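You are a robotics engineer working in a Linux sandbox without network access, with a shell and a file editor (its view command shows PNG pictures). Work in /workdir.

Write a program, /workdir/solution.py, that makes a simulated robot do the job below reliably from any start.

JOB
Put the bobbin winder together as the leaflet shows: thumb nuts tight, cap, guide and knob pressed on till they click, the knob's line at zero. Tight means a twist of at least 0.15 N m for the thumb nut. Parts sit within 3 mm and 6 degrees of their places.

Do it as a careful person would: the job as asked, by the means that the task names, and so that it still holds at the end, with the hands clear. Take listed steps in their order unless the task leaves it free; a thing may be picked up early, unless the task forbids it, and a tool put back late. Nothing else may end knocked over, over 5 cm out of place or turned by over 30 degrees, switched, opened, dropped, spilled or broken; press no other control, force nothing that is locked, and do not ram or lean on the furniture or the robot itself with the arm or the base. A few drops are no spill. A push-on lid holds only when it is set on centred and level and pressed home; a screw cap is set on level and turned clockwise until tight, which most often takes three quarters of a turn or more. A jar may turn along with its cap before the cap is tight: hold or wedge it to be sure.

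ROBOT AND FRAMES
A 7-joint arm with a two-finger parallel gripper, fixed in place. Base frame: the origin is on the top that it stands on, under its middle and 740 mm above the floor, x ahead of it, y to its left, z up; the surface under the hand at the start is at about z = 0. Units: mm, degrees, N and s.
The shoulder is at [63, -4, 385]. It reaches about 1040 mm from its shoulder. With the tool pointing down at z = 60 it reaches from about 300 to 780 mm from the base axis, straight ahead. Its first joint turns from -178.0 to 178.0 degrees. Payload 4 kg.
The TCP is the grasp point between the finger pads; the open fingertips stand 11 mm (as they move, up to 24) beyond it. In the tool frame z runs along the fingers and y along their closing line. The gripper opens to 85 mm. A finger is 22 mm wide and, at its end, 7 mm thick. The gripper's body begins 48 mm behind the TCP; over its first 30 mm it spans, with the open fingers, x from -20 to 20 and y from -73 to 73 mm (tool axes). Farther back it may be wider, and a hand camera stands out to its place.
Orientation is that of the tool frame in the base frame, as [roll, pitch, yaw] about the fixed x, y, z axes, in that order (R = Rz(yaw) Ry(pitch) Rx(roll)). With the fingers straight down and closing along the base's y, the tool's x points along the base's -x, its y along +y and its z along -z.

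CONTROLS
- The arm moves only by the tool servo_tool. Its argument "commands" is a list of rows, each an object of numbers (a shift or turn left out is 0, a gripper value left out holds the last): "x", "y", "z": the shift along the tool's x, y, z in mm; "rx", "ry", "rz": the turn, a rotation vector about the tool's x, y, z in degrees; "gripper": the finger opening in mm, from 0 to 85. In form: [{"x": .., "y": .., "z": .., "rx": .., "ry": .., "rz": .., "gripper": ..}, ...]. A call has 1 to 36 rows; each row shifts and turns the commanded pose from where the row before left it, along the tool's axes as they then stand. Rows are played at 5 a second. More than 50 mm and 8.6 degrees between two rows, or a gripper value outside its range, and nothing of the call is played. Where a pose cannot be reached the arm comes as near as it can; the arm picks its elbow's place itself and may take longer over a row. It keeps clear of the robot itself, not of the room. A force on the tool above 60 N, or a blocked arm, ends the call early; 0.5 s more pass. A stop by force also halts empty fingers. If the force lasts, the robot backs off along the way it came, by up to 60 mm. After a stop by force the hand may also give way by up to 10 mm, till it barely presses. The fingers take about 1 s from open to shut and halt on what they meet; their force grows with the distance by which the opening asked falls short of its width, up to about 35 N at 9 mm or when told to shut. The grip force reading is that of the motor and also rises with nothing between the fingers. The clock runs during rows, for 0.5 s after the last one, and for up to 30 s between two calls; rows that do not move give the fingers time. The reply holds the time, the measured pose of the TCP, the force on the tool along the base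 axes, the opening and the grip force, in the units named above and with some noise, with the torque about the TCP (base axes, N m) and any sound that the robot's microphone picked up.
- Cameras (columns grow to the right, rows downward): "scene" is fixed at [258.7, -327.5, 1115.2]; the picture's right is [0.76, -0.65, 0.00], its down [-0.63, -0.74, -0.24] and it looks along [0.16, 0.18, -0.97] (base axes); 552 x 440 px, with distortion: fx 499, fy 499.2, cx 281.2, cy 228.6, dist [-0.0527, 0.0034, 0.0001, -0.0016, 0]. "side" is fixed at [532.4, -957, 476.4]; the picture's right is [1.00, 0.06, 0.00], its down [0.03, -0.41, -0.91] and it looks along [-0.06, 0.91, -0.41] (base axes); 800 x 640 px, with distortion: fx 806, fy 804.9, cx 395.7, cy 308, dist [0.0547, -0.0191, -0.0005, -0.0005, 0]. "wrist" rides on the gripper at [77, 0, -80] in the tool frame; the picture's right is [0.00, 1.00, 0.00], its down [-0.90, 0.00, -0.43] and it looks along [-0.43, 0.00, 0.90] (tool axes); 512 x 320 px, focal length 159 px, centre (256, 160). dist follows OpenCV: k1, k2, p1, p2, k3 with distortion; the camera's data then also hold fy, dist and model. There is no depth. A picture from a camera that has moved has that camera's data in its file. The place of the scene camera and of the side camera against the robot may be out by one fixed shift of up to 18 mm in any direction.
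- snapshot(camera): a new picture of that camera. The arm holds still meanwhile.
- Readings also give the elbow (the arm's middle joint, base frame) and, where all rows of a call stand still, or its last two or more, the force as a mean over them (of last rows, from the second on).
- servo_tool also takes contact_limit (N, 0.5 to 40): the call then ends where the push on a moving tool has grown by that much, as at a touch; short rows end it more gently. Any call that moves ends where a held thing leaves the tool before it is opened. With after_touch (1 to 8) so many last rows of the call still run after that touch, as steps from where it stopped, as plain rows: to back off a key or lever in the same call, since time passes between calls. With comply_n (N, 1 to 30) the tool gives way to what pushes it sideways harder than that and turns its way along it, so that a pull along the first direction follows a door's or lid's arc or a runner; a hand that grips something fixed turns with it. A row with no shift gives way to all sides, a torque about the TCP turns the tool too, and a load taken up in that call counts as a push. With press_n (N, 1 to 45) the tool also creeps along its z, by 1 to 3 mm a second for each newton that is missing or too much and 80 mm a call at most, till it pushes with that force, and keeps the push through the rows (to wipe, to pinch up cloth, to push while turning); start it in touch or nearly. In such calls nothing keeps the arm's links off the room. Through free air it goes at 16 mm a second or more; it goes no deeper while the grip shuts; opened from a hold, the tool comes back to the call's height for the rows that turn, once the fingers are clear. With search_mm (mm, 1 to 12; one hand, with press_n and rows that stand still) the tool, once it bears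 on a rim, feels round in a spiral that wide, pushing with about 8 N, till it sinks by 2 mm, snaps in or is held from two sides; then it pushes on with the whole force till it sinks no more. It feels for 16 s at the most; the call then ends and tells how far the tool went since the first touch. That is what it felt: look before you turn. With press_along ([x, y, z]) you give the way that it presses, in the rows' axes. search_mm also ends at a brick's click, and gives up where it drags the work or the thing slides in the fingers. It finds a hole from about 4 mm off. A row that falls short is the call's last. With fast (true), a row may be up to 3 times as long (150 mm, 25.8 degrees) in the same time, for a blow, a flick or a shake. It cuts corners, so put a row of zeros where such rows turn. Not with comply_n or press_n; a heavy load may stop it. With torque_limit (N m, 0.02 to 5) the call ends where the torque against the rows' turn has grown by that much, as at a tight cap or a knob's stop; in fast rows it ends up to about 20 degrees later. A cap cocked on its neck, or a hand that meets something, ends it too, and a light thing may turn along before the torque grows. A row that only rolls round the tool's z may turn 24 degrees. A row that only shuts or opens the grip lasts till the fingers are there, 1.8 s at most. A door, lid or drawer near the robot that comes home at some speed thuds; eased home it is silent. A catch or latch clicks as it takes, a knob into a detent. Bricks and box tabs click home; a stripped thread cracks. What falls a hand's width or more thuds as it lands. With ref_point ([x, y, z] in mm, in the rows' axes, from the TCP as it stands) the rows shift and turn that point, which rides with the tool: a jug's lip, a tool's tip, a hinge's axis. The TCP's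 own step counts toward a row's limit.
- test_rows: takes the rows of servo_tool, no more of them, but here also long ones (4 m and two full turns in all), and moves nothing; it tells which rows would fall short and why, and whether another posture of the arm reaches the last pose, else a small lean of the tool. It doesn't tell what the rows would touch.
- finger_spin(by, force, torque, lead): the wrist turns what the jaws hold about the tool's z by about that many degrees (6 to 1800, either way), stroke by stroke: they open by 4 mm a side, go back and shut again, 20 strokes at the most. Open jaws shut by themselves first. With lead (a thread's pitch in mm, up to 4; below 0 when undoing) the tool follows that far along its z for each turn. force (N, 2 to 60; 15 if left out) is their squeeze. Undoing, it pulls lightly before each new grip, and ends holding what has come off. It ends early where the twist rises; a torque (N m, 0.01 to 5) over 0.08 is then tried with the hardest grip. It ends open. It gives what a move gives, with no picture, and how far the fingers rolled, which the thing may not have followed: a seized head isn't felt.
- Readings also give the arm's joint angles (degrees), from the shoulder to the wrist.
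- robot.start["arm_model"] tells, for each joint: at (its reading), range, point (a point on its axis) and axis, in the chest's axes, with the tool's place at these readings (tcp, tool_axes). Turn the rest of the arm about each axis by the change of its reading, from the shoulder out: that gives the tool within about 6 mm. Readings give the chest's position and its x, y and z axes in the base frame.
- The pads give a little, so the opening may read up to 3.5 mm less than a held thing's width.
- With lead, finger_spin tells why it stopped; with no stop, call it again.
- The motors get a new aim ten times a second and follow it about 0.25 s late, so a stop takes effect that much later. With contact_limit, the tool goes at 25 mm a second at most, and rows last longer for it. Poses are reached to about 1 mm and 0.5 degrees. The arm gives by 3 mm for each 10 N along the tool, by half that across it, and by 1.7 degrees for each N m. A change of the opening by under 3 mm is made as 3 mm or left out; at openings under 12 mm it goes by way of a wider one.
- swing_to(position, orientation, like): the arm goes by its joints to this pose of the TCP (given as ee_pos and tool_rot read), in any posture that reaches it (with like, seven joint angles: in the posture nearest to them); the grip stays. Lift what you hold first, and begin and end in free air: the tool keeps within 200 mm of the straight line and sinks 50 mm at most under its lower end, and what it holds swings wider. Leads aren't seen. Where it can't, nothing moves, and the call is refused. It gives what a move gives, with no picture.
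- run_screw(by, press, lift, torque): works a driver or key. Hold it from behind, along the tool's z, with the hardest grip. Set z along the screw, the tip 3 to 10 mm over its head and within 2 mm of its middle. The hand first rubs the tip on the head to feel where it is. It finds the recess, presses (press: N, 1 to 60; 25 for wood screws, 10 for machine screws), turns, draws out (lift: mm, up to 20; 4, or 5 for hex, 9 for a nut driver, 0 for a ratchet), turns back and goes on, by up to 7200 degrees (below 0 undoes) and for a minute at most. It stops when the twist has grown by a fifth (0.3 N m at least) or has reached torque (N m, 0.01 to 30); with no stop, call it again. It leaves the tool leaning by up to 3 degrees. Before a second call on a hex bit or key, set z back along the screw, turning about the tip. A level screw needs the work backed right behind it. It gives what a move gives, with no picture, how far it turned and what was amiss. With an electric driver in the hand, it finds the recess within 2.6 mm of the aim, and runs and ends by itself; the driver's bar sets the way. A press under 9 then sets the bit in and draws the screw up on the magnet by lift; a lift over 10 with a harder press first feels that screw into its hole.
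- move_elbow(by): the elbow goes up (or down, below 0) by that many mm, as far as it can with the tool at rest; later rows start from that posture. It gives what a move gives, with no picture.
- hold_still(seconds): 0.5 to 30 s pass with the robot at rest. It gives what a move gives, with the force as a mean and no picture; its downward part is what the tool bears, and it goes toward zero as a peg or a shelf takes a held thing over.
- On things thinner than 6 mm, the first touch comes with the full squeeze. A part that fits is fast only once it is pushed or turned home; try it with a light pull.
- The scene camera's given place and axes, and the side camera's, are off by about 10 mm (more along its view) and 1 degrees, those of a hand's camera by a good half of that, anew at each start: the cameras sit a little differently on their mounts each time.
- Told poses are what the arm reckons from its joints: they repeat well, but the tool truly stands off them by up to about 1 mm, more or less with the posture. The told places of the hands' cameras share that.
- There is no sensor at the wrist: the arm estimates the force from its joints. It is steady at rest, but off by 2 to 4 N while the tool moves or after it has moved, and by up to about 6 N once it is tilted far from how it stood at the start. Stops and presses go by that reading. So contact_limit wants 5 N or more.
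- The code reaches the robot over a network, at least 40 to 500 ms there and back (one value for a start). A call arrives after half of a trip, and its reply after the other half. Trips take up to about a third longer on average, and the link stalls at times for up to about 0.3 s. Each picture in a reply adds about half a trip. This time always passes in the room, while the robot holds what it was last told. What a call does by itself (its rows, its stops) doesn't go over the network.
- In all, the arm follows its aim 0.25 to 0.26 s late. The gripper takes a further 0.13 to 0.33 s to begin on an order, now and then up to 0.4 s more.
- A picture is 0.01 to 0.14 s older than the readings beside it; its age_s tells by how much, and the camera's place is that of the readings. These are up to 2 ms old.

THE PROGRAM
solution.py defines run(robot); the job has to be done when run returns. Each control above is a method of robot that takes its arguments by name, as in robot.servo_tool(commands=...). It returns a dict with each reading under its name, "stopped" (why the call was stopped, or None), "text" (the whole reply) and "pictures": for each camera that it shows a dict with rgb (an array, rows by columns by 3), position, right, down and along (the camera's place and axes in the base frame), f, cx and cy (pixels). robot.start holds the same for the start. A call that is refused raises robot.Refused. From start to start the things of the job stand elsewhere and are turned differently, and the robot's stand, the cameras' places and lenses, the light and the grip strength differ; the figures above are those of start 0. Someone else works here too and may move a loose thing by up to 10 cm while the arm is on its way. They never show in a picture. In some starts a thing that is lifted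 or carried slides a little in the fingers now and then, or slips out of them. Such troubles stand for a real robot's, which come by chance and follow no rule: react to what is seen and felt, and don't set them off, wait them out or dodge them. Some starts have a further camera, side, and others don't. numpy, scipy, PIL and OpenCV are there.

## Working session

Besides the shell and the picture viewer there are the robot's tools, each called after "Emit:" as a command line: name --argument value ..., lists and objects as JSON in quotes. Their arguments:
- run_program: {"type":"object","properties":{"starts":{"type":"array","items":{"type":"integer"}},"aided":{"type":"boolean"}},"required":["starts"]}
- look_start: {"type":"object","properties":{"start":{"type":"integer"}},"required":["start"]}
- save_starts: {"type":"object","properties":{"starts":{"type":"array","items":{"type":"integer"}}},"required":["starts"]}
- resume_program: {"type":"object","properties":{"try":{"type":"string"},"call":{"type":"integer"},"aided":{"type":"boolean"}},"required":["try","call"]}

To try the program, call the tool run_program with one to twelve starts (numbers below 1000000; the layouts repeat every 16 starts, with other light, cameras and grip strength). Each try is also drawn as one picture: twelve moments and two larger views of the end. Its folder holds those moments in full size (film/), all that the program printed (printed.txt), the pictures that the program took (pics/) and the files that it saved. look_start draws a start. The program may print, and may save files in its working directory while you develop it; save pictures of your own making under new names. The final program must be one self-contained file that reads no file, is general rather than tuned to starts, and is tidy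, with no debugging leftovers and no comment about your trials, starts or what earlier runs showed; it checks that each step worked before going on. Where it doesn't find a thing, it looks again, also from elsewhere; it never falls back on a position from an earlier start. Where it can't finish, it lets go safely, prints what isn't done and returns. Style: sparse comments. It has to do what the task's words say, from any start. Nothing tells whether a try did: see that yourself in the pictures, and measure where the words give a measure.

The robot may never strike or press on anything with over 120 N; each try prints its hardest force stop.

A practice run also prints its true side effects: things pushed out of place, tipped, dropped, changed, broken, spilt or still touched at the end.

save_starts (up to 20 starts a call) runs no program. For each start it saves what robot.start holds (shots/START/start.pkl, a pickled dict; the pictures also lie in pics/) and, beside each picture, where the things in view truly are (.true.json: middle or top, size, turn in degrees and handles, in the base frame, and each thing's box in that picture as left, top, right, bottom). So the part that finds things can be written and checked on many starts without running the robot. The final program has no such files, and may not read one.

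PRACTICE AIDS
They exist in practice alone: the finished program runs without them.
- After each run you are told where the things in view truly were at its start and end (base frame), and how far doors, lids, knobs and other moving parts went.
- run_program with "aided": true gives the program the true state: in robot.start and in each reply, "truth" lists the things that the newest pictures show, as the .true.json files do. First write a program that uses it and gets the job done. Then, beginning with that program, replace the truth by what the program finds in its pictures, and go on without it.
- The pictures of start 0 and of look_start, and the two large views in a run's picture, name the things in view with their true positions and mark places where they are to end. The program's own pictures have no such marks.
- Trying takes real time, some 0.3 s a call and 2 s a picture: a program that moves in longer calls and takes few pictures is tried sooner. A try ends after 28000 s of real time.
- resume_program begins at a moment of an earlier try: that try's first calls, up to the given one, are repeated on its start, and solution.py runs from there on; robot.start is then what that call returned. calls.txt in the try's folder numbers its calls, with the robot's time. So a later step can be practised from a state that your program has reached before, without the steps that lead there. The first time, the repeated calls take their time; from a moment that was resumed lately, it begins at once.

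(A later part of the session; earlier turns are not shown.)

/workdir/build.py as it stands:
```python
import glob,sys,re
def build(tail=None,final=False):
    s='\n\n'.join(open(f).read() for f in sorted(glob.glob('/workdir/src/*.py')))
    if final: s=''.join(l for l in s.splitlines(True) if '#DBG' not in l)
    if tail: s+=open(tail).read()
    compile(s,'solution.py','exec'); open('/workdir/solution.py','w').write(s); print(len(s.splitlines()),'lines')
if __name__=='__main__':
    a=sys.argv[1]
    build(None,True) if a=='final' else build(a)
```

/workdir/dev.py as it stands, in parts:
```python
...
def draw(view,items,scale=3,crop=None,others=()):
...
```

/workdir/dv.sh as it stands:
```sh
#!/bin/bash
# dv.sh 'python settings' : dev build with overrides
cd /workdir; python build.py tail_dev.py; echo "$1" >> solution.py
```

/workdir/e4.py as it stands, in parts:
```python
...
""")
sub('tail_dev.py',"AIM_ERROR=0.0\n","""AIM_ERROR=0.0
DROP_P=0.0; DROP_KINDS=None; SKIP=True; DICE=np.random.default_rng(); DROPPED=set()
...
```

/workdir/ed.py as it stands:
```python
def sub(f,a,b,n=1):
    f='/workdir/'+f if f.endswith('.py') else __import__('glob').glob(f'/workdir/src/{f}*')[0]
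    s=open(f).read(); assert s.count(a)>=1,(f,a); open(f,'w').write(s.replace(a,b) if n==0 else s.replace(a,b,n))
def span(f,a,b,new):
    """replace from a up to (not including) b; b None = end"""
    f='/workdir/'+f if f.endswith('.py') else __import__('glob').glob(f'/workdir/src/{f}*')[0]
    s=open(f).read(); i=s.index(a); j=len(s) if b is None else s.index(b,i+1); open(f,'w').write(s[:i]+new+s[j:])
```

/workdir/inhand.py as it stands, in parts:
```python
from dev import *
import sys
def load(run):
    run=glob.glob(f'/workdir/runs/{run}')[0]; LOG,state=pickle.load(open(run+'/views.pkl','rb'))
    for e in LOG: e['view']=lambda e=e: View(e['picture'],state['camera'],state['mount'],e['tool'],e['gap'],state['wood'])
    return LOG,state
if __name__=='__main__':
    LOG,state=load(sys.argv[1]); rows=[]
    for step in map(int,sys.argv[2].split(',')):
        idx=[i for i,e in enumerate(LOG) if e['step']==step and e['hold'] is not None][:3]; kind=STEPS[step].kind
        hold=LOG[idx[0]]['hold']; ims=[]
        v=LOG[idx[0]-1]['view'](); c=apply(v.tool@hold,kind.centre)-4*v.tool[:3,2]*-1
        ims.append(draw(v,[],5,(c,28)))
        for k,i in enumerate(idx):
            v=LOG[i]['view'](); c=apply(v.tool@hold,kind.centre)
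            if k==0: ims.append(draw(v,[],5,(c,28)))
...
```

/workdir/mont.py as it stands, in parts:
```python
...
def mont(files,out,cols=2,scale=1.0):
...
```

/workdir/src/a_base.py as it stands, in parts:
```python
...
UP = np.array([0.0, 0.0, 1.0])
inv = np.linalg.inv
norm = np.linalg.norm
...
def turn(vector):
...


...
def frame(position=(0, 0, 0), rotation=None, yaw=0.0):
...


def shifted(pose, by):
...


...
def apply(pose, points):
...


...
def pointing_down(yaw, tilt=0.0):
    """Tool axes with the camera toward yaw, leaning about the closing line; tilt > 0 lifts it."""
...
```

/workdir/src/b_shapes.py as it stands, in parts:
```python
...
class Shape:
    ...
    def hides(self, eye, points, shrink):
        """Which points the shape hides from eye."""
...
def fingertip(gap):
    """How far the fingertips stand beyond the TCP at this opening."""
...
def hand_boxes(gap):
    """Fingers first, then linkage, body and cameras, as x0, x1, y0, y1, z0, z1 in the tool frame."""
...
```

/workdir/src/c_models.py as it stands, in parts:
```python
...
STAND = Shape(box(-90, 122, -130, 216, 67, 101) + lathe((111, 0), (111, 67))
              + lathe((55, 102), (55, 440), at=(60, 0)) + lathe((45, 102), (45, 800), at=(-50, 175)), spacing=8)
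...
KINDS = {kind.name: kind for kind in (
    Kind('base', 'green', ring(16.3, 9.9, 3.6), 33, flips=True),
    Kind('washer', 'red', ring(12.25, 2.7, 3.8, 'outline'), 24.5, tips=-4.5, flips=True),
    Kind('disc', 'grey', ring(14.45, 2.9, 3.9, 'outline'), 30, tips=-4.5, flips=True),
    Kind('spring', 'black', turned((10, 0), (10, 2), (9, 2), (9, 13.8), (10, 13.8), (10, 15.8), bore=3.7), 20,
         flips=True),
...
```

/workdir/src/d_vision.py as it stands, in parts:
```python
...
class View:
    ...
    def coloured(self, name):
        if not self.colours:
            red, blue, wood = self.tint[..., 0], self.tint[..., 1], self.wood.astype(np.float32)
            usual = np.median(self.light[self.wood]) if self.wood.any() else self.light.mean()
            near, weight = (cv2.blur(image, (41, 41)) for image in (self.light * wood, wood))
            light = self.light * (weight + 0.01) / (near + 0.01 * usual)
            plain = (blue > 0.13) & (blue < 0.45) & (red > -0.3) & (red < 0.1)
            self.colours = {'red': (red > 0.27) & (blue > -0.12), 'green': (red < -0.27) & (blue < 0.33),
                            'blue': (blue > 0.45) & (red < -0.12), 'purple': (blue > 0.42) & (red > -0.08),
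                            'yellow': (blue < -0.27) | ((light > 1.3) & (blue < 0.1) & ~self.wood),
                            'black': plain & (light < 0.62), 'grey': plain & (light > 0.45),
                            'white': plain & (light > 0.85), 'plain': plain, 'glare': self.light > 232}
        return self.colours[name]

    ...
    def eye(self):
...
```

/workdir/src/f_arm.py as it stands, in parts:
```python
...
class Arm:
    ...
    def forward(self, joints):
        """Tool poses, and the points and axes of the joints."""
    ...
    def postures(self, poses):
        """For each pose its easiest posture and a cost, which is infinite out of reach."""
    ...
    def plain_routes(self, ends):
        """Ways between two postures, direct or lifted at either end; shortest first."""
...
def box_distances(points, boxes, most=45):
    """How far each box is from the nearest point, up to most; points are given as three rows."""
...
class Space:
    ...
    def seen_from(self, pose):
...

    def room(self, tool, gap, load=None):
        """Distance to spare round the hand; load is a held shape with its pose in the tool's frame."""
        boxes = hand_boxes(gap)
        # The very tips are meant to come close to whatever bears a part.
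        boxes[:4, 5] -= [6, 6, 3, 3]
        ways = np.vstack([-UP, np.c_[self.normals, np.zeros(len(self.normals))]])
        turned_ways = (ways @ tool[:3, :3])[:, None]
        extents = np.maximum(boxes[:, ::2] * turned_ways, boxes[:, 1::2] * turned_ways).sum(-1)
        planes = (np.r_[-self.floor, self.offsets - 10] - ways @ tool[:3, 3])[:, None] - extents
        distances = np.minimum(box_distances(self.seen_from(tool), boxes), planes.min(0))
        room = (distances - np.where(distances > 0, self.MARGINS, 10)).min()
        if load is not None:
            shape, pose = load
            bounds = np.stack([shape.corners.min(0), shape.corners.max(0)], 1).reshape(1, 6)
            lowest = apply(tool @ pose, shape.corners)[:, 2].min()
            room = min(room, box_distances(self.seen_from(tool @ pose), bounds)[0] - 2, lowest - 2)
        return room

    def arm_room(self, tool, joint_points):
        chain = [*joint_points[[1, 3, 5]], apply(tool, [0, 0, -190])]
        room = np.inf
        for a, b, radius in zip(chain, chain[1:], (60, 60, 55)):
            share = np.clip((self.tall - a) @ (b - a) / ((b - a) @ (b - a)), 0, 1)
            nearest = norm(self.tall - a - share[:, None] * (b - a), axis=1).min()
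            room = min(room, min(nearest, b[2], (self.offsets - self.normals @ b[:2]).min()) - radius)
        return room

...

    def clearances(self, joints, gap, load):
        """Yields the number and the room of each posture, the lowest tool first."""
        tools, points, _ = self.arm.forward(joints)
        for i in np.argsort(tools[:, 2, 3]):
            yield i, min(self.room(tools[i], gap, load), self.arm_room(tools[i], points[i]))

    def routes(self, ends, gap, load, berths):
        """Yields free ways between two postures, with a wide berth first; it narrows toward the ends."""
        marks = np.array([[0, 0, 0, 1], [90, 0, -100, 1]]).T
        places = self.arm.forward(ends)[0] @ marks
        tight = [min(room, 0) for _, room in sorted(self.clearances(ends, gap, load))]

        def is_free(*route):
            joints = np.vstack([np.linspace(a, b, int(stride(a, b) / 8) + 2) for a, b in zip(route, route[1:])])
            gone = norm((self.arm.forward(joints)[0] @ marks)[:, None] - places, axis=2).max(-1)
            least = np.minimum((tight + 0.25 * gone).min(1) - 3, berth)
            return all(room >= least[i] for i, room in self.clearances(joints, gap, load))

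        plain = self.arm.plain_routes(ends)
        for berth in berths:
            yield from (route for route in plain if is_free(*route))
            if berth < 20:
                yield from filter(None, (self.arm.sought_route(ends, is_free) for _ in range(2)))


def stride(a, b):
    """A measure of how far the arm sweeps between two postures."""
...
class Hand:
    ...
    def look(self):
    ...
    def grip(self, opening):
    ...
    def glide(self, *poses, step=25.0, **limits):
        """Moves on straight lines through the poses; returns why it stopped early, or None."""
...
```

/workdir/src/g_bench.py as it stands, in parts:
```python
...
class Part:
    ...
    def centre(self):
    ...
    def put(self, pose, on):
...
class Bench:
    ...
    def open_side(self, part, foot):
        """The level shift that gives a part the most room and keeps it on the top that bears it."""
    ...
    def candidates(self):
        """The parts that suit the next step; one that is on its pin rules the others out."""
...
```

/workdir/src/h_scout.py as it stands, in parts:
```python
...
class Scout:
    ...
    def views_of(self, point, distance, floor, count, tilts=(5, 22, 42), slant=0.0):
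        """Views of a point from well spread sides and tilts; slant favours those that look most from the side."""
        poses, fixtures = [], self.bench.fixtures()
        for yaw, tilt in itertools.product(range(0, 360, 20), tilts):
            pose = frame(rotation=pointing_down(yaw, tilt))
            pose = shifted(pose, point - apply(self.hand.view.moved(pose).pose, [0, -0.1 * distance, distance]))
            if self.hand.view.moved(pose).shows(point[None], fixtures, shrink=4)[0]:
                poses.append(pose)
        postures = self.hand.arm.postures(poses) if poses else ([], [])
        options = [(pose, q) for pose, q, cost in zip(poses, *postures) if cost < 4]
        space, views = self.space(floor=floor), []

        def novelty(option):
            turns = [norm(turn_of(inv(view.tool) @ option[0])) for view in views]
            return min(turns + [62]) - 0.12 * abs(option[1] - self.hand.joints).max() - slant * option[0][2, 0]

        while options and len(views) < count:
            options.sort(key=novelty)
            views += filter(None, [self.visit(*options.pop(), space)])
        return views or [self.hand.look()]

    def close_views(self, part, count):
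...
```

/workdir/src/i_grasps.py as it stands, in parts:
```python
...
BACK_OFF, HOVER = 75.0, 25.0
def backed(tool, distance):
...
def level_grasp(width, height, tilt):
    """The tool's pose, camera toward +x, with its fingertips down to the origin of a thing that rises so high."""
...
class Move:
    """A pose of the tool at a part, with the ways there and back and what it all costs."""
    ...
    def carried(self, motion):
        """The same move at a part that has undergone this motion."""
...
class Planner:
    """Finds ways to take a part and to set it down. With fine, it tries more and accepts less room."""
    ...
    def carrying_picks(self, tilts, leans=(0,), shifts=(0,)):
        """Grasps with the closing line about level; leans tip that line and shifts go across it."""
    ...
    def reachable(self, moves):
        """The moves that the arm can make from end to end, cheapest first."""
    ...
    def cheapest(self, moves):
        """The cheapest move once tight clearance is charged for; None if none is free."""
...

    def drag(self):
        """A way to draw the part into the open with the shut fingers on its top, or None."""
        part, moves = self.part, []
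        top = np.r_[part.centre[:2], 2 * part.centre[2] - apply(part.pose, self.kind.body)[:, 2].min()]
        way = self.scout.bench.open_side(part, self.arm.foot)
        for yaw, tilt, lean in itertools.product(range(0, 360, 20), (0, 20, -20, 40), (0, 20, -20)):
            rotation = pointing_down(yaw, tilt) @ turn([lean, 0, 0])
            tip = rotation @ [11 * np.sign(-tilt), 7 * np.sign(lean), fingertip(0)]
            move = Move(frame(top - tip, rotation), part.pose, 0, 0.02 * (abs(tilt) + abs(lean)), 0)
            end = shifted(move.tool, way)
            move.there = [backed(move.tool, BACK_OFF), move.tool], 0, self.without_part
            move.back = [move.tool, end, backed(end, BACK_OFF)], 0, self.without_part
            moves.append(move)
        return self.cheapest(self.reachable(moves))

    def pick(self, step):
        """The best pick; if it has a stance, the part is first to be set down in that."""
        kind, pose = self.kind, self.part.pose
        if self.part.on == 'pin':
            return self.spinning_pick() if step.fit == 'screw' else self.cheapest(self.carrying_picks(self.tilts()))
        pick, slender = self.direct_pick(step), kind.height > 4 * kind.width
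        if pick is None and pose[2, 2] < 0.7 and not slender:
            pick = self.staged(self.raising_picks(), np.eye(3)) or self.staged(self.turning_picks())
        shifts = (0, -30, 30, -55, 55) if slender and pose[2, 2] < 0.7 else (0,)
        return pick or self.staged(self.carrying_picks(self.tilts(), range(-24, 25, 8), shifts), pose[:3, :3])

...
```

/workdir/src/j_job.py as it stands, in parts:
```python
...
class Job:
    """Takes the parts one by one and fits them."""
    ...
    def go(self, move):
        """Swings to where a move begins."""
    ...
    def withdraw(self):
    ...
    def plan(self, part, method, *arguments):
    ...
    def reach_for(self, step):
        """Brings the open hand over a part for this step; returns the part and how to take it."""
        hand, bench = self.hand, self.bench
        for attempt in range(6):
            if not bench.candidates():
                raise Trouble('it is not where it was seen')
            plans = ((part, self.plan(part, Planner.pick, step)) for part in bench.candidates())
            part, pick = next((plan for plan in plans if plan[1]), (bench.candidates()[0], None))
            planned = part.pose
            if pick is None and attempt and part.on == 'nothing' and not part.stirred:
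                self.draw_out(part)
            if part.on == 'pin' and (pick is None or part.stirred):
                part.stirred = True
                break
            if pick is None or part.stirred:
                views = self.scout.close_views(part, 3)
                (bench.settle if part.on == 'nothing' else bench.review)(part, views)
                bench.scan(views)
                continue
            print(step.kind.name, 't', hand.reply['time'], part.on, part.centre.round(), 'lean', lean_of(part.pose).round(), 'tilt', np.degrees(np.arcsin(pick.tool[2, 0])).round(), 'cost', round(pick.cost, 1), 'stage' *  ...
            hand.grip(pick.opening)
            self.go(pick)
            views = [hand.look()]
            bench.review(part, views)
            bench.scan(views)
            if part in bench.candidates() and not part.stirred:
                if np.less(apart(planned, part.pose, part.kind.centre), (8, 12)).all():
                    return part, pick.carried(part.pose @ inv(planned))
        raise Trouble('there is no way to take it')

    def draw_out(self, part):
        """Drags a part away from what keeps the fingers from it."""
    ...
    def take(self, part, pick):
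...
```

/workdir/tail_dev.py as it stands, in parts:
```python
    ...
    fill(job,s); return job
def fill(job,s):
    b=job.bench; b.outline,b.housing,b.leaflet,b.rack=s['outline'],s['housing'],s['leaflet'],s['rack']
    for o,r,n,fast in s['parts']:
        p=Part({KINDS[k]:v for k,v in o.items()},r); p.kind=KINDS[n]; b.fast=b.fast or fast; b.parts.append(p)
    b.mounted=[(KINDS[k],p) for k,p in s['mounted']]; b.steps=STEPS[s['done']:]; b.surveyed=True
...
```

View /workdir/v/show.png

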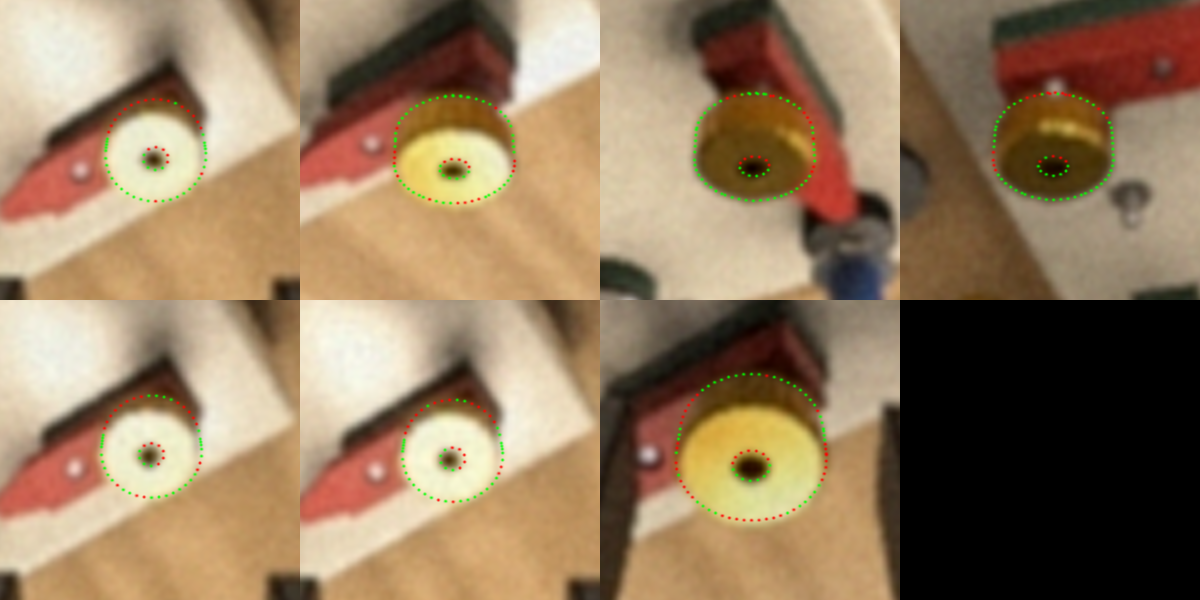

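```bash
cd /workdir; cat > t53.py <<'E'
import glob,pickle,numpy as np,cv2
for run in sorted(glob.glob('runs/03[56]_*'))+sorted(glob.glob('runs/028_*')):
    LOG,state=pickle.load(open(run+'/views.pkl','rb'))
    tops=[];first=None
    for e in LOG[::2]:
        im=cv2.GaussianBlur(np.asarray(e['picture']['rgb'])[...,:3].astype(np.float32),(0,0),1.5)
        i=np.unravel_index(im.mean(-1).argmax(),im.shape[:2]); tops.append(im[i])
    tops=np.array(tops); k=np.argsort(tops.mean(1))
    print(run[5:],'top',tops[k[-1]].round(),'p80',tops[k[int(.8*len(k))]].round())
E
OMP_NUM_THREADS=1 timeout 500 python t53.py
```

```text
035_start116 top [255. 255. 255.] p80 [255. 255. 255.]
035_start117 top [255. 255. 255.] p80 [246. 241. 229.]
035_start118 top [255. 255. 255.] p80 [255. 255. 255.]
035_start119 top [255. 255. 255.] p80 [255. 255. 255.]
035_start120 top [255. 255. 255.] p80 [255. 255. 250.]
035_start121 top [255. 255. 255.] p80 [255. 255. 255.]
035_start122 top [255. 255. 255.] p80 [255. 255. 255.]
035_start123 top [255. 255. 255.] p80 [255. 255. 252.]
036_start124 top [255. 255. 255.] p80 [248. 244. 228.]
036_start125 top [255. 255. 255.] p80 [255. 250. 246.]
036_start126 top [255. 255. 255.] p80 [255. 255. 255.]
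036_start127 top [255. 255. 255.] p80 [255. 255. 255.]
036_start128 top [255. 255. 255.] p80 [255. 255. 255.]
036_start129 top [255. 255. 255.] p80 [255. 255. 255.]
036_start130 top [255. 255. 255.] p80 [254. 245. 216.]
036_start131 top [255. 255. 255.] p80 [246. 250. 248.]
028_start108 top [254. 254. 252.] p80 [238. 243. 244.]
028_start109 top [255. 255. 255.] p80 [255. 255. 255.]
028_start110 top [255. 255. 255.] p80 [255. 255. 255.]
028_start111 top [255. 255. 255.] p80 [254. 249. 230.]
028_start112 top [255. 255. 255.] p80 [255. 255. 252.]
028_start113 top [255. 255. 255.] p80 [254. 250. 233.]
028_start114 top [251. 255. 255.] p80 [233. 241. 245.]
028_start115 top [255. 255. 255.] p80 [255. 255. 255.]
```

```bash
cd /workdir; cat > e1.py <<'E'
from ed import *
span('f','    def room(self, tool, gap, load=None):','    def arm_room(','''    def rooms(self, tool, gap, load=None):
        """Distances to spare from the hand to the things, the floor and the fence.

        load is a held shape with its pose in the tool's frame.
        """
        boxes = hand_boxes(gap)
        # The very tips are meant to come close to whatever bears a part.
        boxes[:4, 5] -= [6, 6, 3, 3]
        ways = np.vstack([-UP, np.c_[self.normals, np.zeros(len(self.normals))]])
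        turned_ways = (ways @ tool[:3, :3])[:, None]
        extents = np.maximum(boxes[:, ::2] * turned_ways, boxes[:, 1::2] * turned_ways).sum(-1)
        planes = (np.r_[-self.floor, self.offsets - 10] - ways @ tool[:3, 3])[:, None] - extents
        distances = np.array([box_distances(self.seen_from(tool), boxes), planes[0], planes[1:].min(0)])
        rooms = (distances - np.where(distances > 0, self.MARGINS, 10)).min(1)
        if load is not None:
            shape, pose = load
            bounds = np.stack([shape.corners.min(0), shape.corners.max(0)], 1).reshape(1, 6)
            lowest = apply(tool @ pose, shape.corners)[:, 2].min()
            rooms[:2] = np.minimum(rooms[:2], [box_distances(self.seen_from(tool @ pose), bounds)[0] - 2, lowest - 2])
        return rooms

    def room(self, tool, gap):
        return self.rooms(tool, gap).min()

''')
span('f','    def clearances(','        plain = self.arm.plain_routes(ends)','''    def clearances(self, joints, gap, load):
        """Yields the number of each posture with the rooms of hand and arm, the lowest tool first."""
        tools, points, _ = self.arm.forward(joints)
        for i in np.argsort(tools[:, 2, 3]):
            yield i, np.r_[self.rooms(tools[i], gap, load), self.arm_room(tools[i], points[i])]

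    def routes(self, ends, gap, load, berths):
        """Yields free ways between two postures, with a wide berth first; it narrows toward the ends."""
        marks = np.array([[0, 0, 0, 1], [90, 0, -100, 1]]).T
        places, at_ends = self.arm.forward(ends)[0] @ marks, dict(self.clearances(ends, gap, load))
        tight = np.minimum([at_ends[0], at_ends[1]], 0)

        def is_free(*route):
            joints = np.vstack([np.linspace(a, b, int(stride(a, b) / 8) + 2) for a, b in zip(route, route[1:])])
            gone = norm((self.arm.forward(joints)[0] @ marks)[:, None] - places, axis=2).max(-1, keepdims=True)
            least = np.minimum((tight + 0.25 * gone).min(1) - 3, berth)
            return all((rooms >= least[i]).all() for i, rooms in self.clearances(joints, gap, load))

''')
sub('d',"""            self.colours = {'red'""","""            green = self.smooth[..., 1]
            self.colours = {'red'""")
sub('d',"""'plain': plain, 'glare': self.light > 232}""","""'plain': plain, 'glare': green > max(0.91 * green.max(), 190)}""")
sub('j',"""                    return part, pick.carried(part.pose @ inv(planned))
""","""                    return part, pick.carried(part.pose @ inv(planned))
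            else:
                self.scout.dead_ends.append(pick.tool)
""")
E
python e1.py; cat > t54.py <<'E'
from inhand import *
exec(open('tail_dev.py').read().split('def fill')[1].join(['def fill','']).split('def run')[0])
s=pickle.load(open('runs/036_start124/state_02041.0.pkl','rb'))
class R: start=s['start']
job=Job(R); fill(job,s); b=job.bench
part=b.candidates()[0]; print(part.kind.name,part.centre)
import time
for y in (165,160,155,170,175,180):
  part.put(frame([-40,y,0]),'nothing')
  P=Planner(job.scout,part,True)
  for sh in (0,-4,-7,-10):
    t0=time.time(); picks=P.carrying_picks(range(50,70,3),(0,),(sh,)); m=P.cheapest(picks)
    print(y,sh,len(picks),m and (np.degrees(np.arcsin(m.tool[2,0])).round(),m.cost.round(2),m.tool[:3,2].round(2),P.with_part.room(m.tool,m.opening).round(1)),round(time.time()-t0,1))
E
OMP_NUM_THREADS=1 timeout 500 python t54.py
```

```text
knob [-40.31 164.55   8.02]
165 0 420 None 0.4
165 -4 422 None 0.3
165 -7 424 None 0.4
165 -10 425 None 0.4
160 0 421 None 0.3
160 -4 422 None 0.4
160 -7 422 None 0.4
160 -10 427 None 0.4
155 0 422 None 0.4
155 -4 425 None 0.4
155 -7 425 None 0.4
155 -10 431 None 0.4
170 0 422 None 0.4
170 -4 421 None 0.4
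170 -7 423 None 0.4
170 -10 423 None 0.4
175 0 421 None 0.4
175 -4 422 None 0.4
175 -7 423 None 0.4
175 -10 423 None 0.4
180 0 420 None 0.4
180 -4 422 None 0.3
180 -7 424 None 0.4
180 -10 425 None 0.4
```

```bash
cd /workdir; cat >> t54.py <<'E'
E
python - <<'E'
s=open('/workdir/t54.py').read()
s=s[:s.index('import time')]+'''
for y in (165,180):
  part.put(frame([-40,y,0]),'nothing'); P=Planner(job.scout,part,True); sp=P.without_part
  for side in (-90,-110,-130):
    for tilt in (55,60,65):
      tool=frame([-40,y,0],yaw=side)@frame([-6,0,1.5])@level_grasp(28.5,16,tilt)
      boxes=hand_boxes(37.5); boxes[:4,5]-=[6,6,3,3]
      print(y,side,tilt,sp.rooms(tool,37.5).round(1),box_distances(sp.seen_from(tool),boxes).round(),job.hand.arm.postures([tool])[1])
LOG,state=load('036_start124'); ims=[]
for e in LOG:
    if abs(e['time']-1491.6)<1 or 1990<e['time']<2040:
        v=e['view'](); 
        if len(ims)<2: ims.append(draw(v,[(STAND,np.eye(4)),(KINDS['knob'].shape,frame([-40,165,0]))],2))
mont(ims,'v/show.png',1)
'''
open('/workdir/t54.py','w').write(s)
E
OMP_NUM_THREADS=1 timeout 500 python t54.py
```

```text
knob [-40.31 164.55   8.02]
165 -90 55 [-10.    4.   -2.1] [35. 39. 29. 34. 12. 19.  0.  0.  0.  4. 11. 45.  0. 18.] [0.49]
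165 -90 60 [-10.    3.5  -6.3] [36. 40. 31. 35. 15. 20.  1.  1.  0.  7. 17. 45.  0. 30.] [0.56]
165 -90 65 [-10.   -5.5 -11. ] [38. 41. 33. 36. 19. 22.  6.  6.  5.  9. 24. 45.  0. 40.] [0.62]
165 -110 55 [-10.    4.   46.9] [34. 42. 28. 41. 12. 27.  0.  0.  0.  0.  0. 44.  0. 22.] [0.36]
165 -110 60 [-10.    3.5  44.4] [35. 41. 29. 41. 14. 27.  2.  0.  0.  0.  3. 45.  0. 34.] [0.42]
165 -110 65 [-10.   -5.5  42.7] [36. 40. 31. 40. 18. 28.  7.  1.  1.  0.  8. 45.  0. 41.] [0.48]
165 -130 55 [-10.    4.   96.3] [31. 36. 25. 33. 11. 38.  0.  6.  0.  0.  0. 28.  0. 23.] [0.28]
165 -130 60 [-10.    3.5  96.1] [32. 35. 27. 33. 14. 38.  0.  7.  0.  0.  0. 36.  0. 14.] [0.34]
165 -130 65 [-10.   -5.5  96. ] [34. 34. 30. 32. 18. 39.  4.  8.  0.  0.  0. 44.  0. 10.] [0.4]
180 -90 55 [-10.    4.  -14.7] [29. 29. 25. 25. 11. 11.  4.  4.  7. 18. 26. 45.  0. 33.] [0.53]
180 -90 60 [-10.    3.5 -19. ] [30. 30. 27. 27. 14. 14.  8.  8. 10. 22. 32. 45.  0. 45.] [0.6]
180 -90 65 [ -3.8  -5.5 -21.7] [32. 32. 29. 29. 18. 18. 12. 12. 14. 24. 38. 45.  4. 45.] [0.66]
180 -110 55 [-10.    4.   36.3] [26. 34. 23. 30. 12. 15.  5.  0.  0.  0. 13. 45.  0. 36.] [0.38]
180 -110 60 [-10.    3.5  33.7] [28. 35. 26. 32. 16. 17.  9.  0.  2.  0. 18. 45.  0. 45.] [0.45]
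180 -110 65 [-5.3 -5.5 32.1] [30. 36. 28. 34. 19. 19. 13.  4.  7.  1. 23. 45.  7. 45.] [0.5]
180 -130 55 [-10.    4.   85.6] [25. 41. 23. 39. 12. 24.  3.  0.  0.  0.  0. 38.  0. 26.] [0.3]
180 -130 60 [-10.    3.5  85.4] [27. 41. 26. 40. 16. 25.  6.  0.  0.  0.  0. 45.  1. 23.] [0.36]
180 -130 65 [-10.   -5.5  85.3] [29. 43. 29. 42. 19. 26. 11.  1.  1.  0.  1. 45.  3. 24.] [0.42]
```

View /workdir/v/show.png

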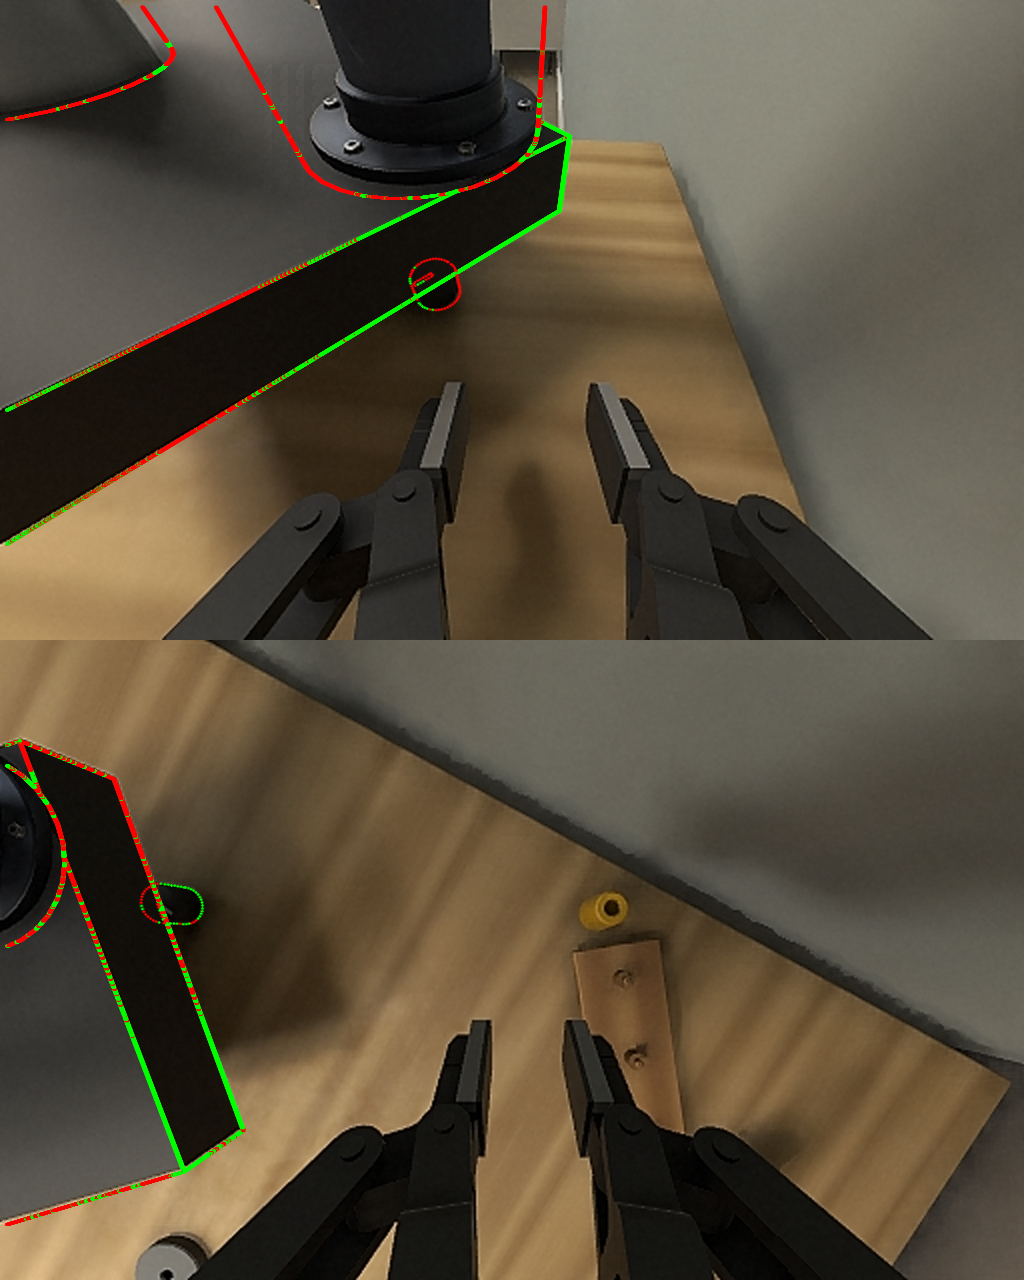

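```bash
cd /workdir; grep -n " 147[0-9]\.\| 1473" runs/036_start124/calls.txt | head; echo 036_start124 > resume.txt; ./dv.sh 'RESUME_T=1473.4'; python - <<'E'
import re
for f in sorted(__import__('glob').glob('/workdir/src/*.py')):
    for i,l in enumerate(open(f)):
        if len(l.rstrip('\n'))>120 and '#DBG' not in l: print(f,i+1,len(l))
E
```

```text
561:561 1471.1 s hold_still
562:562 1471.6 s snapshot
563:563 1473.4 s hold_still
564:564 1475.4 s servo_tool
565:565 1477.7 s swing_to
2495 lines
/workdir/src/d_vision.py 60 124
```

```bash
cd /workdir; python - <<'E'
from ed import *
sub('d',"""                            'white': plain & (light > 0.85), 'plain': plain, 'glare': green > max(0.91 * green.max(), 190)}""","""                            'white': plain & (light > 0.85), 'plain': plain,
                            'glare': green > max(0.91 * green.max(), 190)}""")
E
./dv.sh 'RESUME_T=1473.4'
```

```text
2496 lines
```

Emit:
resume_program --try "036_start124" --call 563

```text
start 124: the program ran to its end; ended at 2426 s after 444 calls; force stops 0; side effects: none; picture: runs/037_start124/film.png
truly, at the start (base frame, mm): winder housing middle [438.0, -64.0, 58.0], turned 71.0 degrees; tension base middle [446.0, 364.0, 5.0], turned -159.0 degrees; felt washer middle [251.0, 293.0, 26.0], turned -45.0 degrees; tension disc middle [209.0, 336.0, 26.0], turned -45.0 degrees; tension disc middle [293.0, 251.0, 26.0], turned -45.0 degrees; felt washer middle [336.0, 209.0, 26.0], turned -45.0 degrees; tension spring middle [188.0, 195.0, 8.0], turned -97.0 degrees; stop lever middle [626.0, -135.0, 5.0], turned -99.0 degrees; drive collar middle [585.0, -383.0, 5.0], turned 91.0 degrees; empty bobbin middle [324.0, -260.0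, 6.0], turned 9.0 degrees; felt pad middle [240.0, 54.0, 5.0], turned -42.0 degrees; cone holder middle [83.0, 379.0, 21.0], turned 146.0 degrees; quilting thread cone middle [278.0, 478.0, 50.0], turned -75.0 degrees; square mast middle [173.0, 371.0, 89.0], turned -45.0 degrees; eyelet bar middle [724.0, -211.0, 14.0], turned -9.0 degrees; thumb nut middle [131.0, 297.0, 7.0], turned 25.0 degrees
truly, at the end (base frame, mm): winder housing middle [437.0, -64.0, 58.0], turned 71.0 degrees; tension base middle [474.0, -69.0, 59.0], turned -165.0 degrees; felt washer middle [475.0, -68.0, 74.0], turned -110.0 degrees; tension disc middle [475.0, -68.0, 71.0], turned -50.0 degrees; tension disc middle [474.0, -69.0, 68.0], turned -95.0 degrees; felt washer middle [474.0, -69.0, 65.0], turned -80.0 degrees; tension spring middle [473.0, -69.0, 84.0], turned -162.0 degrees; stop lever middle [457.0, 36.0, 69.0], turned -20.0 degrees; drive collar middle [504.0, 12.0, 59.0], turned 177.0 degrees; empty bobbin middle [505.0, 12.0, 70.0], turned 38.0 degrees; felt pad middle [377.0, -141.0, 59.0], turned -104.0 degrees; cone holder middle [377.0, -141.0, 84.0], turned 157.0 degrees; quilting thread cone middle [378.0, -141.0, 113.0], turned -125.0 degrees; square mast middle [398.0, -79.0, 129.0], turned 70.0 degrees; eyelet bar middle [398.0, -80.0, 198.0], turned -110.0 degrees; thumb nut middle [437.0, 42.0, 81.0], turned 113.0 degrees
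resume /workdir/runs/036_start124/state_01473.4.pkl 1473.4
END knob there is no way to take it
left 0 cpu 280
```

```bash
cd /workdir; cat > e2.py <<'E'
from ed import *
span('i','    def drag(self):','    def pick(self, step):','''    def drag(self):
        """A way to draw the part into the open with the shut fingers on its top, or None."""
        part, moves = self.part, []
        top = np.r_[part.centre[:2], 2 * part.centre[2] - apply(part.pose, self.kind.body)[:, 2].min() + 1]
        way = self.scout.bench.open_side(part, self.arm.foot)
        slants = list(itertools.product((0, 20, -20, 40), (0, 20, -20))) + [(tilt, 0) for tilt in range(55, 75, 3)]
        for yaw, (tilt, lean) in itertools.product(range(0, 360, 10 if self.fine else 20), slants):
            rotation = pointing_down(yaw, tilt) @ turn([lean, 0, 0])
            tip = rotation @ [11 * np.sign(-tilt), 7 * np.sign(lean), fingertip(0)]
            # Under an overhang the fingers reach no farther than the near side of the top.
            short = turn([0, 0, yaw]) @ [0.3 * self.kind.width, 0, 0] * (tilt > 40)
            move = Move(frame(top - short - tip, rotation), part.pose, 0, 0.02 * (abs(tilt) + abs(lean)), 0)
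            end = shifted(move.tool, way)
            move.there = [backed(move.tool, BACK_OFF), move.tool], 0, self.without_part
            move.back = [move.tool, end, backed(end, BACK_OFF)], 0, self.without_part
            moves.append(move)
        return self.cheapest(self.reachable(moves))

''')
E
python e2.py; python - <<'E'
s=open('/workdir/t54.py').read()
s=s[:s.index('for y in')]+'''
import time
for x,y in ((-40,165),(-40,160),(-40,155),(-40,175),(-40,185),(0,165),(40,165),(80,170),(80,120),(-60,165)):
  part.put(frame([x,y,0]),'nothing'); t0=time.time()
  m=job.plan(part,Planner.drag); P=Planner(job.scout,part,True)
  print(x,y,b.open_side(part,job.hand.arm.foot).round(),m and (np.degrees(np.arcsin(m.tool[2,0])).round(),m.cost.round(2),m.tool[:3,2].round(2),P.without_part.rooms(m.tool,0).round(1)),round(time.time()-t0,1))
'''
open('/workdir/t54.py','w').write(s)
E
OMP_NUM_THREADS=1 timeout 500 python t54.py
```

```text
knob [-40.31 164.55   8.02]
-40 165 [-28.  28.   0.] None 0.7
-40 160 [-15.  37.   0.] None 0.7
-40 155 [-28.  28.   0.] None 0.7
-40 175 [-15.  37.   0.] None 0.7
-40 185 [-22.  33.   0.] None 0.7
0 165 [-15.  37.   0.] None 0.7
40 165 [-8. 39.  0.] None 0.7
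80 170 [ 0. 40.  0.] (np.float64(70.0), np.float64(2.64), array([-0.94,  0.  , -0.34]), array([  2.5,   0.6, 252. ])) 0.3
80 120 [ 0. 40.  0.] (np.float64(70.0), np.float64(2.5), array([-0.94,  0.  , -0.34]), array([  2.5,   0.6, 244.4])) 0.3
-60 165 [-22.  33.   0.] None 0.7
```

```bash
cd /workdir; python - <<'E'
s=open('/workdir/t54.py').read()
s=s[:s.index('import time')]+'''
for x,y in ((-40,165),(-40,185),(40,165)):
  part.put(frame([x,y,0]),'nothing'); P=Planner(job.scout,part,True); sp=P.without_part
  for yaw in (-90,-100,-110,-120):
   for tilt in (64,70):
    rotation=pointing_down(yaw,tilt); tip=rotation@[-11,0,fingertip(0)]
    tool=frame(np.r_[x,y,18.6]-turn([0,0,yaw])@[8.5,0,0]-tip,rotation); st=backed(tool,75)
    q,c=job.hand.arm.postures([st]); pts=job.hand.arm.forward(q)[1][0]
    print(x,y,yaw,tilt,sp.rooms(tool,0).round(1),sp.rooms(st,0).round(1),c.round(1),round(sp.arm_room(st,pts)),box_distances(sp.seen_from(tool),hand_boxes(0)).round()[4:])
print(b.outline.round())
'''
open('/workdir/t54.py','w').write(s)
E
OMP_NUM_THREADS=1 timeout 500 python t54.py
```

```text
knob [-40.31 164.55   8.02]
-40 165 -90 64 [-10.   13.8 -19.4] [ 19.2  46.7 -67.2] [0.8] -137 [ 1.  1.  0.  0. 10. 21. 34. 45.  1. 45.]
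-40 165 -90 70 [ -3.1   2.2 -24.1] [ 24.6  27.8 -74. ] [0.9] -149 [ 6.  6.  1.  1. 15. 28. 43. 45. 14. 45.]
-40 165 -100 64 [-10.   13.8   7.7] [ 16.9  46.7 -33.1] [0.7] -87 [ 1.  3.  0.  0.  6. 11. 31. 45.  3. 45.]
-40 165 -100 70 [-10.    2.2   3.9] [ 22.2  27.8 -38.6] [0.8] -98 [ 6.  5.  1.  0. 11. 17. 38. 45. 15. 45.]
-40 165 -110 64 [-10.   13.8  37.7] [12.8 46.7  9.1] [0.6] -31 [ 1.  5.  0.  0.  2.  1. 21. 45.  4. 45.]
-40 165 -110 70 [-10.    2.2  34.9] [17.8 27.8  5. ] [0.7] -39 [ 6.  5.  0.  0.  4.  5. 27. 45. 18. 45.]
-40 165 -120 64 [-10.   13.8  71.7] [ 6.  46.7 54.1] [0.5] 19 [ 1.  8.  0.  0.  0.  0. 10. 43.  6. 43.]
-40 165 -120 70 [-10.    2.2  70. ] [10.3 27.8 51.6] [0.6] 19 [ 5.  7.  0.  0.  0.  0. 14. 45. 18. 45.]
-40 185 -90 64 [  4.6  13.8 -33.6] [ 35.   46.7 -81.4] [0.8] -151 [ 9.  9. 11. 11. 29. 41. 45. 45. 19. 45.]
-40 185 -90 70 [  8.9   2.2 -38.2] [ 35.   27.8 -88.2] [0.9] -164 [13. 13. 16. 16. 35. 45. 45. 45. 34. 45.]
-40 185 -100 64 [-1.1 13.8 -6.5] [ 35.   46.7 -47.3] [0.7] -101 [ 9.  7. 11.  3. 25. 30. 45. 45. 20. 45.]
-40 185 -100 70 [  3.9   2.2 -12.2] [ 35.   27.8 -52.8] [0.8] -112 [13. 11. 15.  8. 31. 37. 45. 45. 35. 45.]
-40 185 -110 64 [-10.   13.8  23.5] [32.6 46.7 -5.1] [0.6] -45 [ 8.  4.  9.  0. 18. 18. 40. 45. 22. 45.]
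-40 185 -110 70 [-2.6  2.2 20.7] [ 35.   27.8 -11.2] [0.7] -53 [12.  9. 13.  1. 24. 24. 45. 45. 36. 45.]
-40 185 -120 64 [-10.   13.8  57.5] [25.7 46.7 39.9] [0.5] 15 [ 7.  1.  5.  0. 11.  4. 28. 45. 22. 45.]
-40 185 -120 70 [-10.    2.2  55.8] [30.3 27.8 37.4] [0.6] 11 [11.  6. 10.  0. 15.  9. 34. 45. 37. 45.]
40 165 -90 64 [-10.   13.8  39. ] [ 19.2  46.7 -10.8] [0.9] -80 [ 1.  1.  0.  0. 10. 21. 39. 45. 29. 45.]
40 165 -90 70 [-3.1  2.2 34.4] [ 24.6  27.8 -17.6] [1.2] -93 [ 6.  6.  1.  1. 15. 28. 45. 45. 36. 45.]
40 165 -100 64 [-10.   13.8  64.1] [16.9 46.7 25.3] [0.8] -31 [ 1.  3.  0.  0.  6. 11. 31. 45. 26. 45.]
40 165 -100 70 [-10.    2.2  60.4] [22.2 27.8 19.8] [1.] -41 [ 6.  5.  1.  0. 11. 17. 38. 45. 32. 45.]
40 165 -110 64 [-10.   13.8  94.1] [-1.9 46.7 65.5] [0.8] -2 [ 1.  5.  0.  0.  2.  1. 17. 45. 21. 45.]
40 165 -110 70 [-10.    2.2  91.3] [-10.   27.8  61.4] [0.9] 4 [ 6.  5.  0.  0.  4.  6. 11. 45. 26. 45.]
40 165 -120 64 [-10.   13.8 128.1] [-10.   46.7 110.5] [0.7] -40 [ 1.  8.  0.  0.  0.  0.  9. 43. 13. 45.]
40 165 -120 70 [-10.    2.2 126.4] [-10.   27.8 108. ] [0.8] -28 [ 5.  7.  0.  0.  0.  0. 11. 45. 18. 45.]
[[1127. -100.]
 [1123.  -94.]
 [1115.  -86.]
 [1067.  -36.]
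 [ 443.  592.]
 [ 297.  739.]
 [ 295.  741.]
 [ 287.  744.]
 [ 284.  744.]
 [ 280.  743.]
 [ 267.  732.]
 [ 251.  718.]
 [-210.  259.]
 [-236.  232.]
 [-291.  172.]
 [-300.  162.]
 [-308.  152.]
 [-306.  149.]
 [-304.  146.]
 [-257.   95.]
 [ 106. -277.]
 [ 263. -436.]
 [ 481. -652.]
 [ 485. -655.]
 [ 514. -684.]
 [ 526. -696.]
 [ 527. -697.]
 [ 530. -696.]
 [ 532. -694.]
 [ 536. -690.]
 [ 544. -683.]
 [ 546. -681.]
 [ 560. -668.]
 [ 562. -666.]
 [ 709. -521.]
 [1088. -145.]
 [1110. -124.]
 [1123. -110.]
 [1126. -104.]]
```

```bash
cd /workdir; cat > e2.py <<'E'
from ed import *
span('i','    def drag(self):','    def pick(self, step):','''    def drag(self):
        """A way to draw the part into the open with the shut fingers on its top, or None."""
        part, moves = self.part, []
        top = np.r_[part.centre[:2], 2 * part.centre[2] - apply(part.pose, self.kind.body)[:, 2].min()]
        way, slants = self.scout.bench.open_side(part, self.arm.foot), ((0, 20, -20, 40), (0, 20, -20))
        # Under the stand's plate, the fingers come in low to the near side of the top and pull straight back.
        sheltered = STAND.hides(top + 100 * UP, top[None], 0)[0]
        for yaw, tilt, lean in itertools.product(range(0, 360, 10), *((range(52, 75, 3), (0,)) if sheltered else slants)):
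            rotation, back = pointing_down(yaw, tilt) @ turn([lean, 0, 0]), turn([0, 0, yaw]) @ [-1, 0, 0]
            tip = rotation @ [11 * np.sign(-tilt), 7 * np.sign(lean), fingertip(0)]
            touch = top + sheltered * (0.3 * self.kind.width * back + 2 * UP)
            move = Move(frame(touch - tip, rotation), part.pose, 0, 0.02 * (abs(tilt) + abs(lean)), 0)
            end = shifted(move.tool, 60 * back if sheltered else way)
            move.there = [backed(move.tool, BACK_OFF), move.tool], 0, self.without_part
            move.back = [move.tool, end, backed(end, BACK_OFF)], 0, self.without_part
            moves.append(move)
        return self.cheapest(self.reachable(moves))

''')
sub('h','''        return views or [self.hand.look()]
''','''        if not views and max(tilts) < 45:
            return self.views_of(point, distance + 70, floor, count, (45, 60, 75), slant)
        return views or [self.hand.look()]
''')
E
python e2.py; python - <<'E'
s=open('/workdir/t54.py').read()
s=s[:s.index('for x,y')]+'''
import time
for x,y in ((-40,165),(-40,185),(0,165),(40,175),(80,170),(80,120),(70,120),(95,100),(110,100),(110,-110),(80,-110)):
  part.put(frame([x,y,0]),'nothing'); t0=time.time()
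  m=job.plan(part,Planner.drag); P=Planner(job.scout,part,True); pk=job.plan(part,Planner.pick,b.steps[0])
  print(x,y,pk is not None,m and (np.degrees(np.arcsin(m.tool[2,0])).round(),m.cost.round(2),m.tool[:3,2].round(2),P.without_part.rooms(m.tool,0).round(1)),round(time.time()-t0,1))
'''
open('/workdir/t54.py','w').write(s)
E
OMP_NUM_THREADS=1 timeout 500 python t54.py
```

```text
knob [-40.31 164.55   8.02]
-40 165 False None 2.0
-40 185 False None 2.0
0 165 False None 2.0
40 175 False None 2.0
80 170 False (np.float64(70.0), np.float64(2.26), array([-0.94,  0.  , -0.34]), array([  2. ,   1.6, 252. ])) 1.7
80 120 False (np.float64(70.0), np.float64(2.13), array([-0.94,  0.  , -0.34]), array([  2. ,   1.6, 244.4])) 1.8
70 120 False (np.float64(70.0), np.float64(4.69), array([-0.94,  0.  , -0.34]), array([ -2.8,   1.6, 237.2])) 2.0
95 100 True (np.float64(61.0), np.float64(1.5), array([-0.87,  0.  , -0.48]), array([  4.9,  19.1, 235.7])) 1.8
110 100 True (np.float64(52.0), np.float64(1.26), array([-0.78,  0.14, -0.62]), array([  4.7,  20.2, 230.7])) 0.4
110 -110 True (np.float64(52.0), np.float64(1.25), array([-0.78, -0.14, -0.62]), array([  4.9,  20.2, 103. ])) 0.4
80 -110 False (np.float64(70.0), np.float64(3.11), array([-0.6 ,  0.72, -0.34]), array([ 1.7,  1.6, 14.8])) 1.8
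```

```bash
cd /workdir; cat > x_under.py <<'E'

_r2=Job.reach_for; UNDER=[]
def reach_for(self,step):
    if not UNDER:
        UNDER.append(1); hand=self.hand; part=self.bench.candidates()[0]; kind=part.kind
        P=Planner(self.scout,part); pick=P.cheapest(P.carrying_picks((60,)))
        hand.grip(pick.opening); self.go(pick); hand.look(); self.take(part,pick); self.withdraw()
        tool=frame([175,UY,0],yaw=180)@frame([0,0,kind.tips])@level_grasp(kind.width,kind.height-kind.tips,60)
        pose=tool@self.grasp.hold
        P=Planner(self.scout,part,True); place=P.cheapest(P.places(self.grasp.hold,pick.width,[pose],45))
        self.go(place); hand.glide(shifted(tool,[0,0,1]),step=4,contact_limit=8); hand.glide(shifted(tool,[-73,0,1]),step=4,contact_limit=8)
        hand.grip(kind.width+10); self.grasp=None; hand.glide(shifted(tool,[0,0,12]),step=8); hand.grip(0)
        R=pointing_down(180,64); tip=R@[-11,0,fingertip(0)]
        hand.glide(frame([150,UY,9]-tip,R),step=5); hand.glide(frame([UX+kind.width/2+3,UY,9]-tip,R),step=2,contact_limit=8)
        hand.glide(frame([190,UY,30]-tip,R),step=5); hand.grip(50); hand.look()
        self.bench.parts.remove(part); print('   UNDER done')
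    return _r2(self,step)
Job.reach_for=reach_for
E
grep -h "^knob\|^cap\|^collar" runs/036_start12[6789]/log.txt runs/036_start131/log.txt; ls runs/036_start128 | grep state_01 | tr '\n' ' '
```

```text
collar t 755.1 nothing [ 335. -126.    5.] lean 0.0 tilt -20.0 cost 0.4 
cap t 848.2 nothing [ 659. -430.    6.] lean 0.0 tilt 10.0 cost 0.1 
knob t 1276.7 nothing [366.  74.   9.] lean 0.0 tilt 10.0 cost 0.5 
collar t 1279.4 nothing [ 216. -410.    5.] lean 0.0 tilt -20.0 cost 0.4 
cap t 1361.0 nothing [ 298. -555.    6.] lean 0.0 tilt -20.0 cost 0.4 
knob t 1810.2 nothing [225. -11.   7.] lean 0.0 tilt 30.0 cost 0.7 
collar t 713.9 nothing [ 645. -423.    5.] lean 0.0 tilt 10.0 cost 0.1 
cap t 800.4 nothing [ 406. -314.    6.] lean 0.0 tilt 0.0 cost 0.1 
knob t 1256.7 nothing [ 35. 298.   8.] lean 0.0 tilt 0.0 cost 0.5 
collar t 720.8 nothing [ 672. -326.    5.] lean 0.0 tilt 10.0 cost 0.1 
cap t 813.3 nothing [ 658. -257.    6.] lean 0.0 tilt 0.0 cost 0.0 
knob t 1290.3 nothing [156.  70.   8.] lean 0.0 tilt 30.0 cost 0.8 
collar t 740.3 nothing [ 737. -208.    4.] lean 0.0 tilt 10.0 cost 0.1 
cap t 826.2 nothing [ 524. -429.    6.] lean 0.0 tilt 0.0 cost 0.0 
knob t 1222.1 nothing [253.  82.   8.] lean 0.0 tilt 30.0 cost 0.6 
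state_01143.3.pkl state_01192.3.pkl state_01256.7.pkl state_01323.3.pkl state_01337.7.pkl state_01376.4.pkl state_01392.9.pkl state_01435.3.pkl state_01479.4.pkl state_01528.0.pkl 
```

```bash
cd /workdir; ls runs/036_start126 | grep state_012; grep -n " 127[56]\." runs/036_start126/calls.txt; echo 036_start126 > resume.txt; ./dv.sh 'RESUME_T=1276.7; UX=78; UY=150'; cat x_under.py >> solution.py
```

```text
state_01225.7.pkl
state_01276.7.pkl
536:536 1275.2 s snapshot
537:537 1276.7 s hold_still
2501 lines
```

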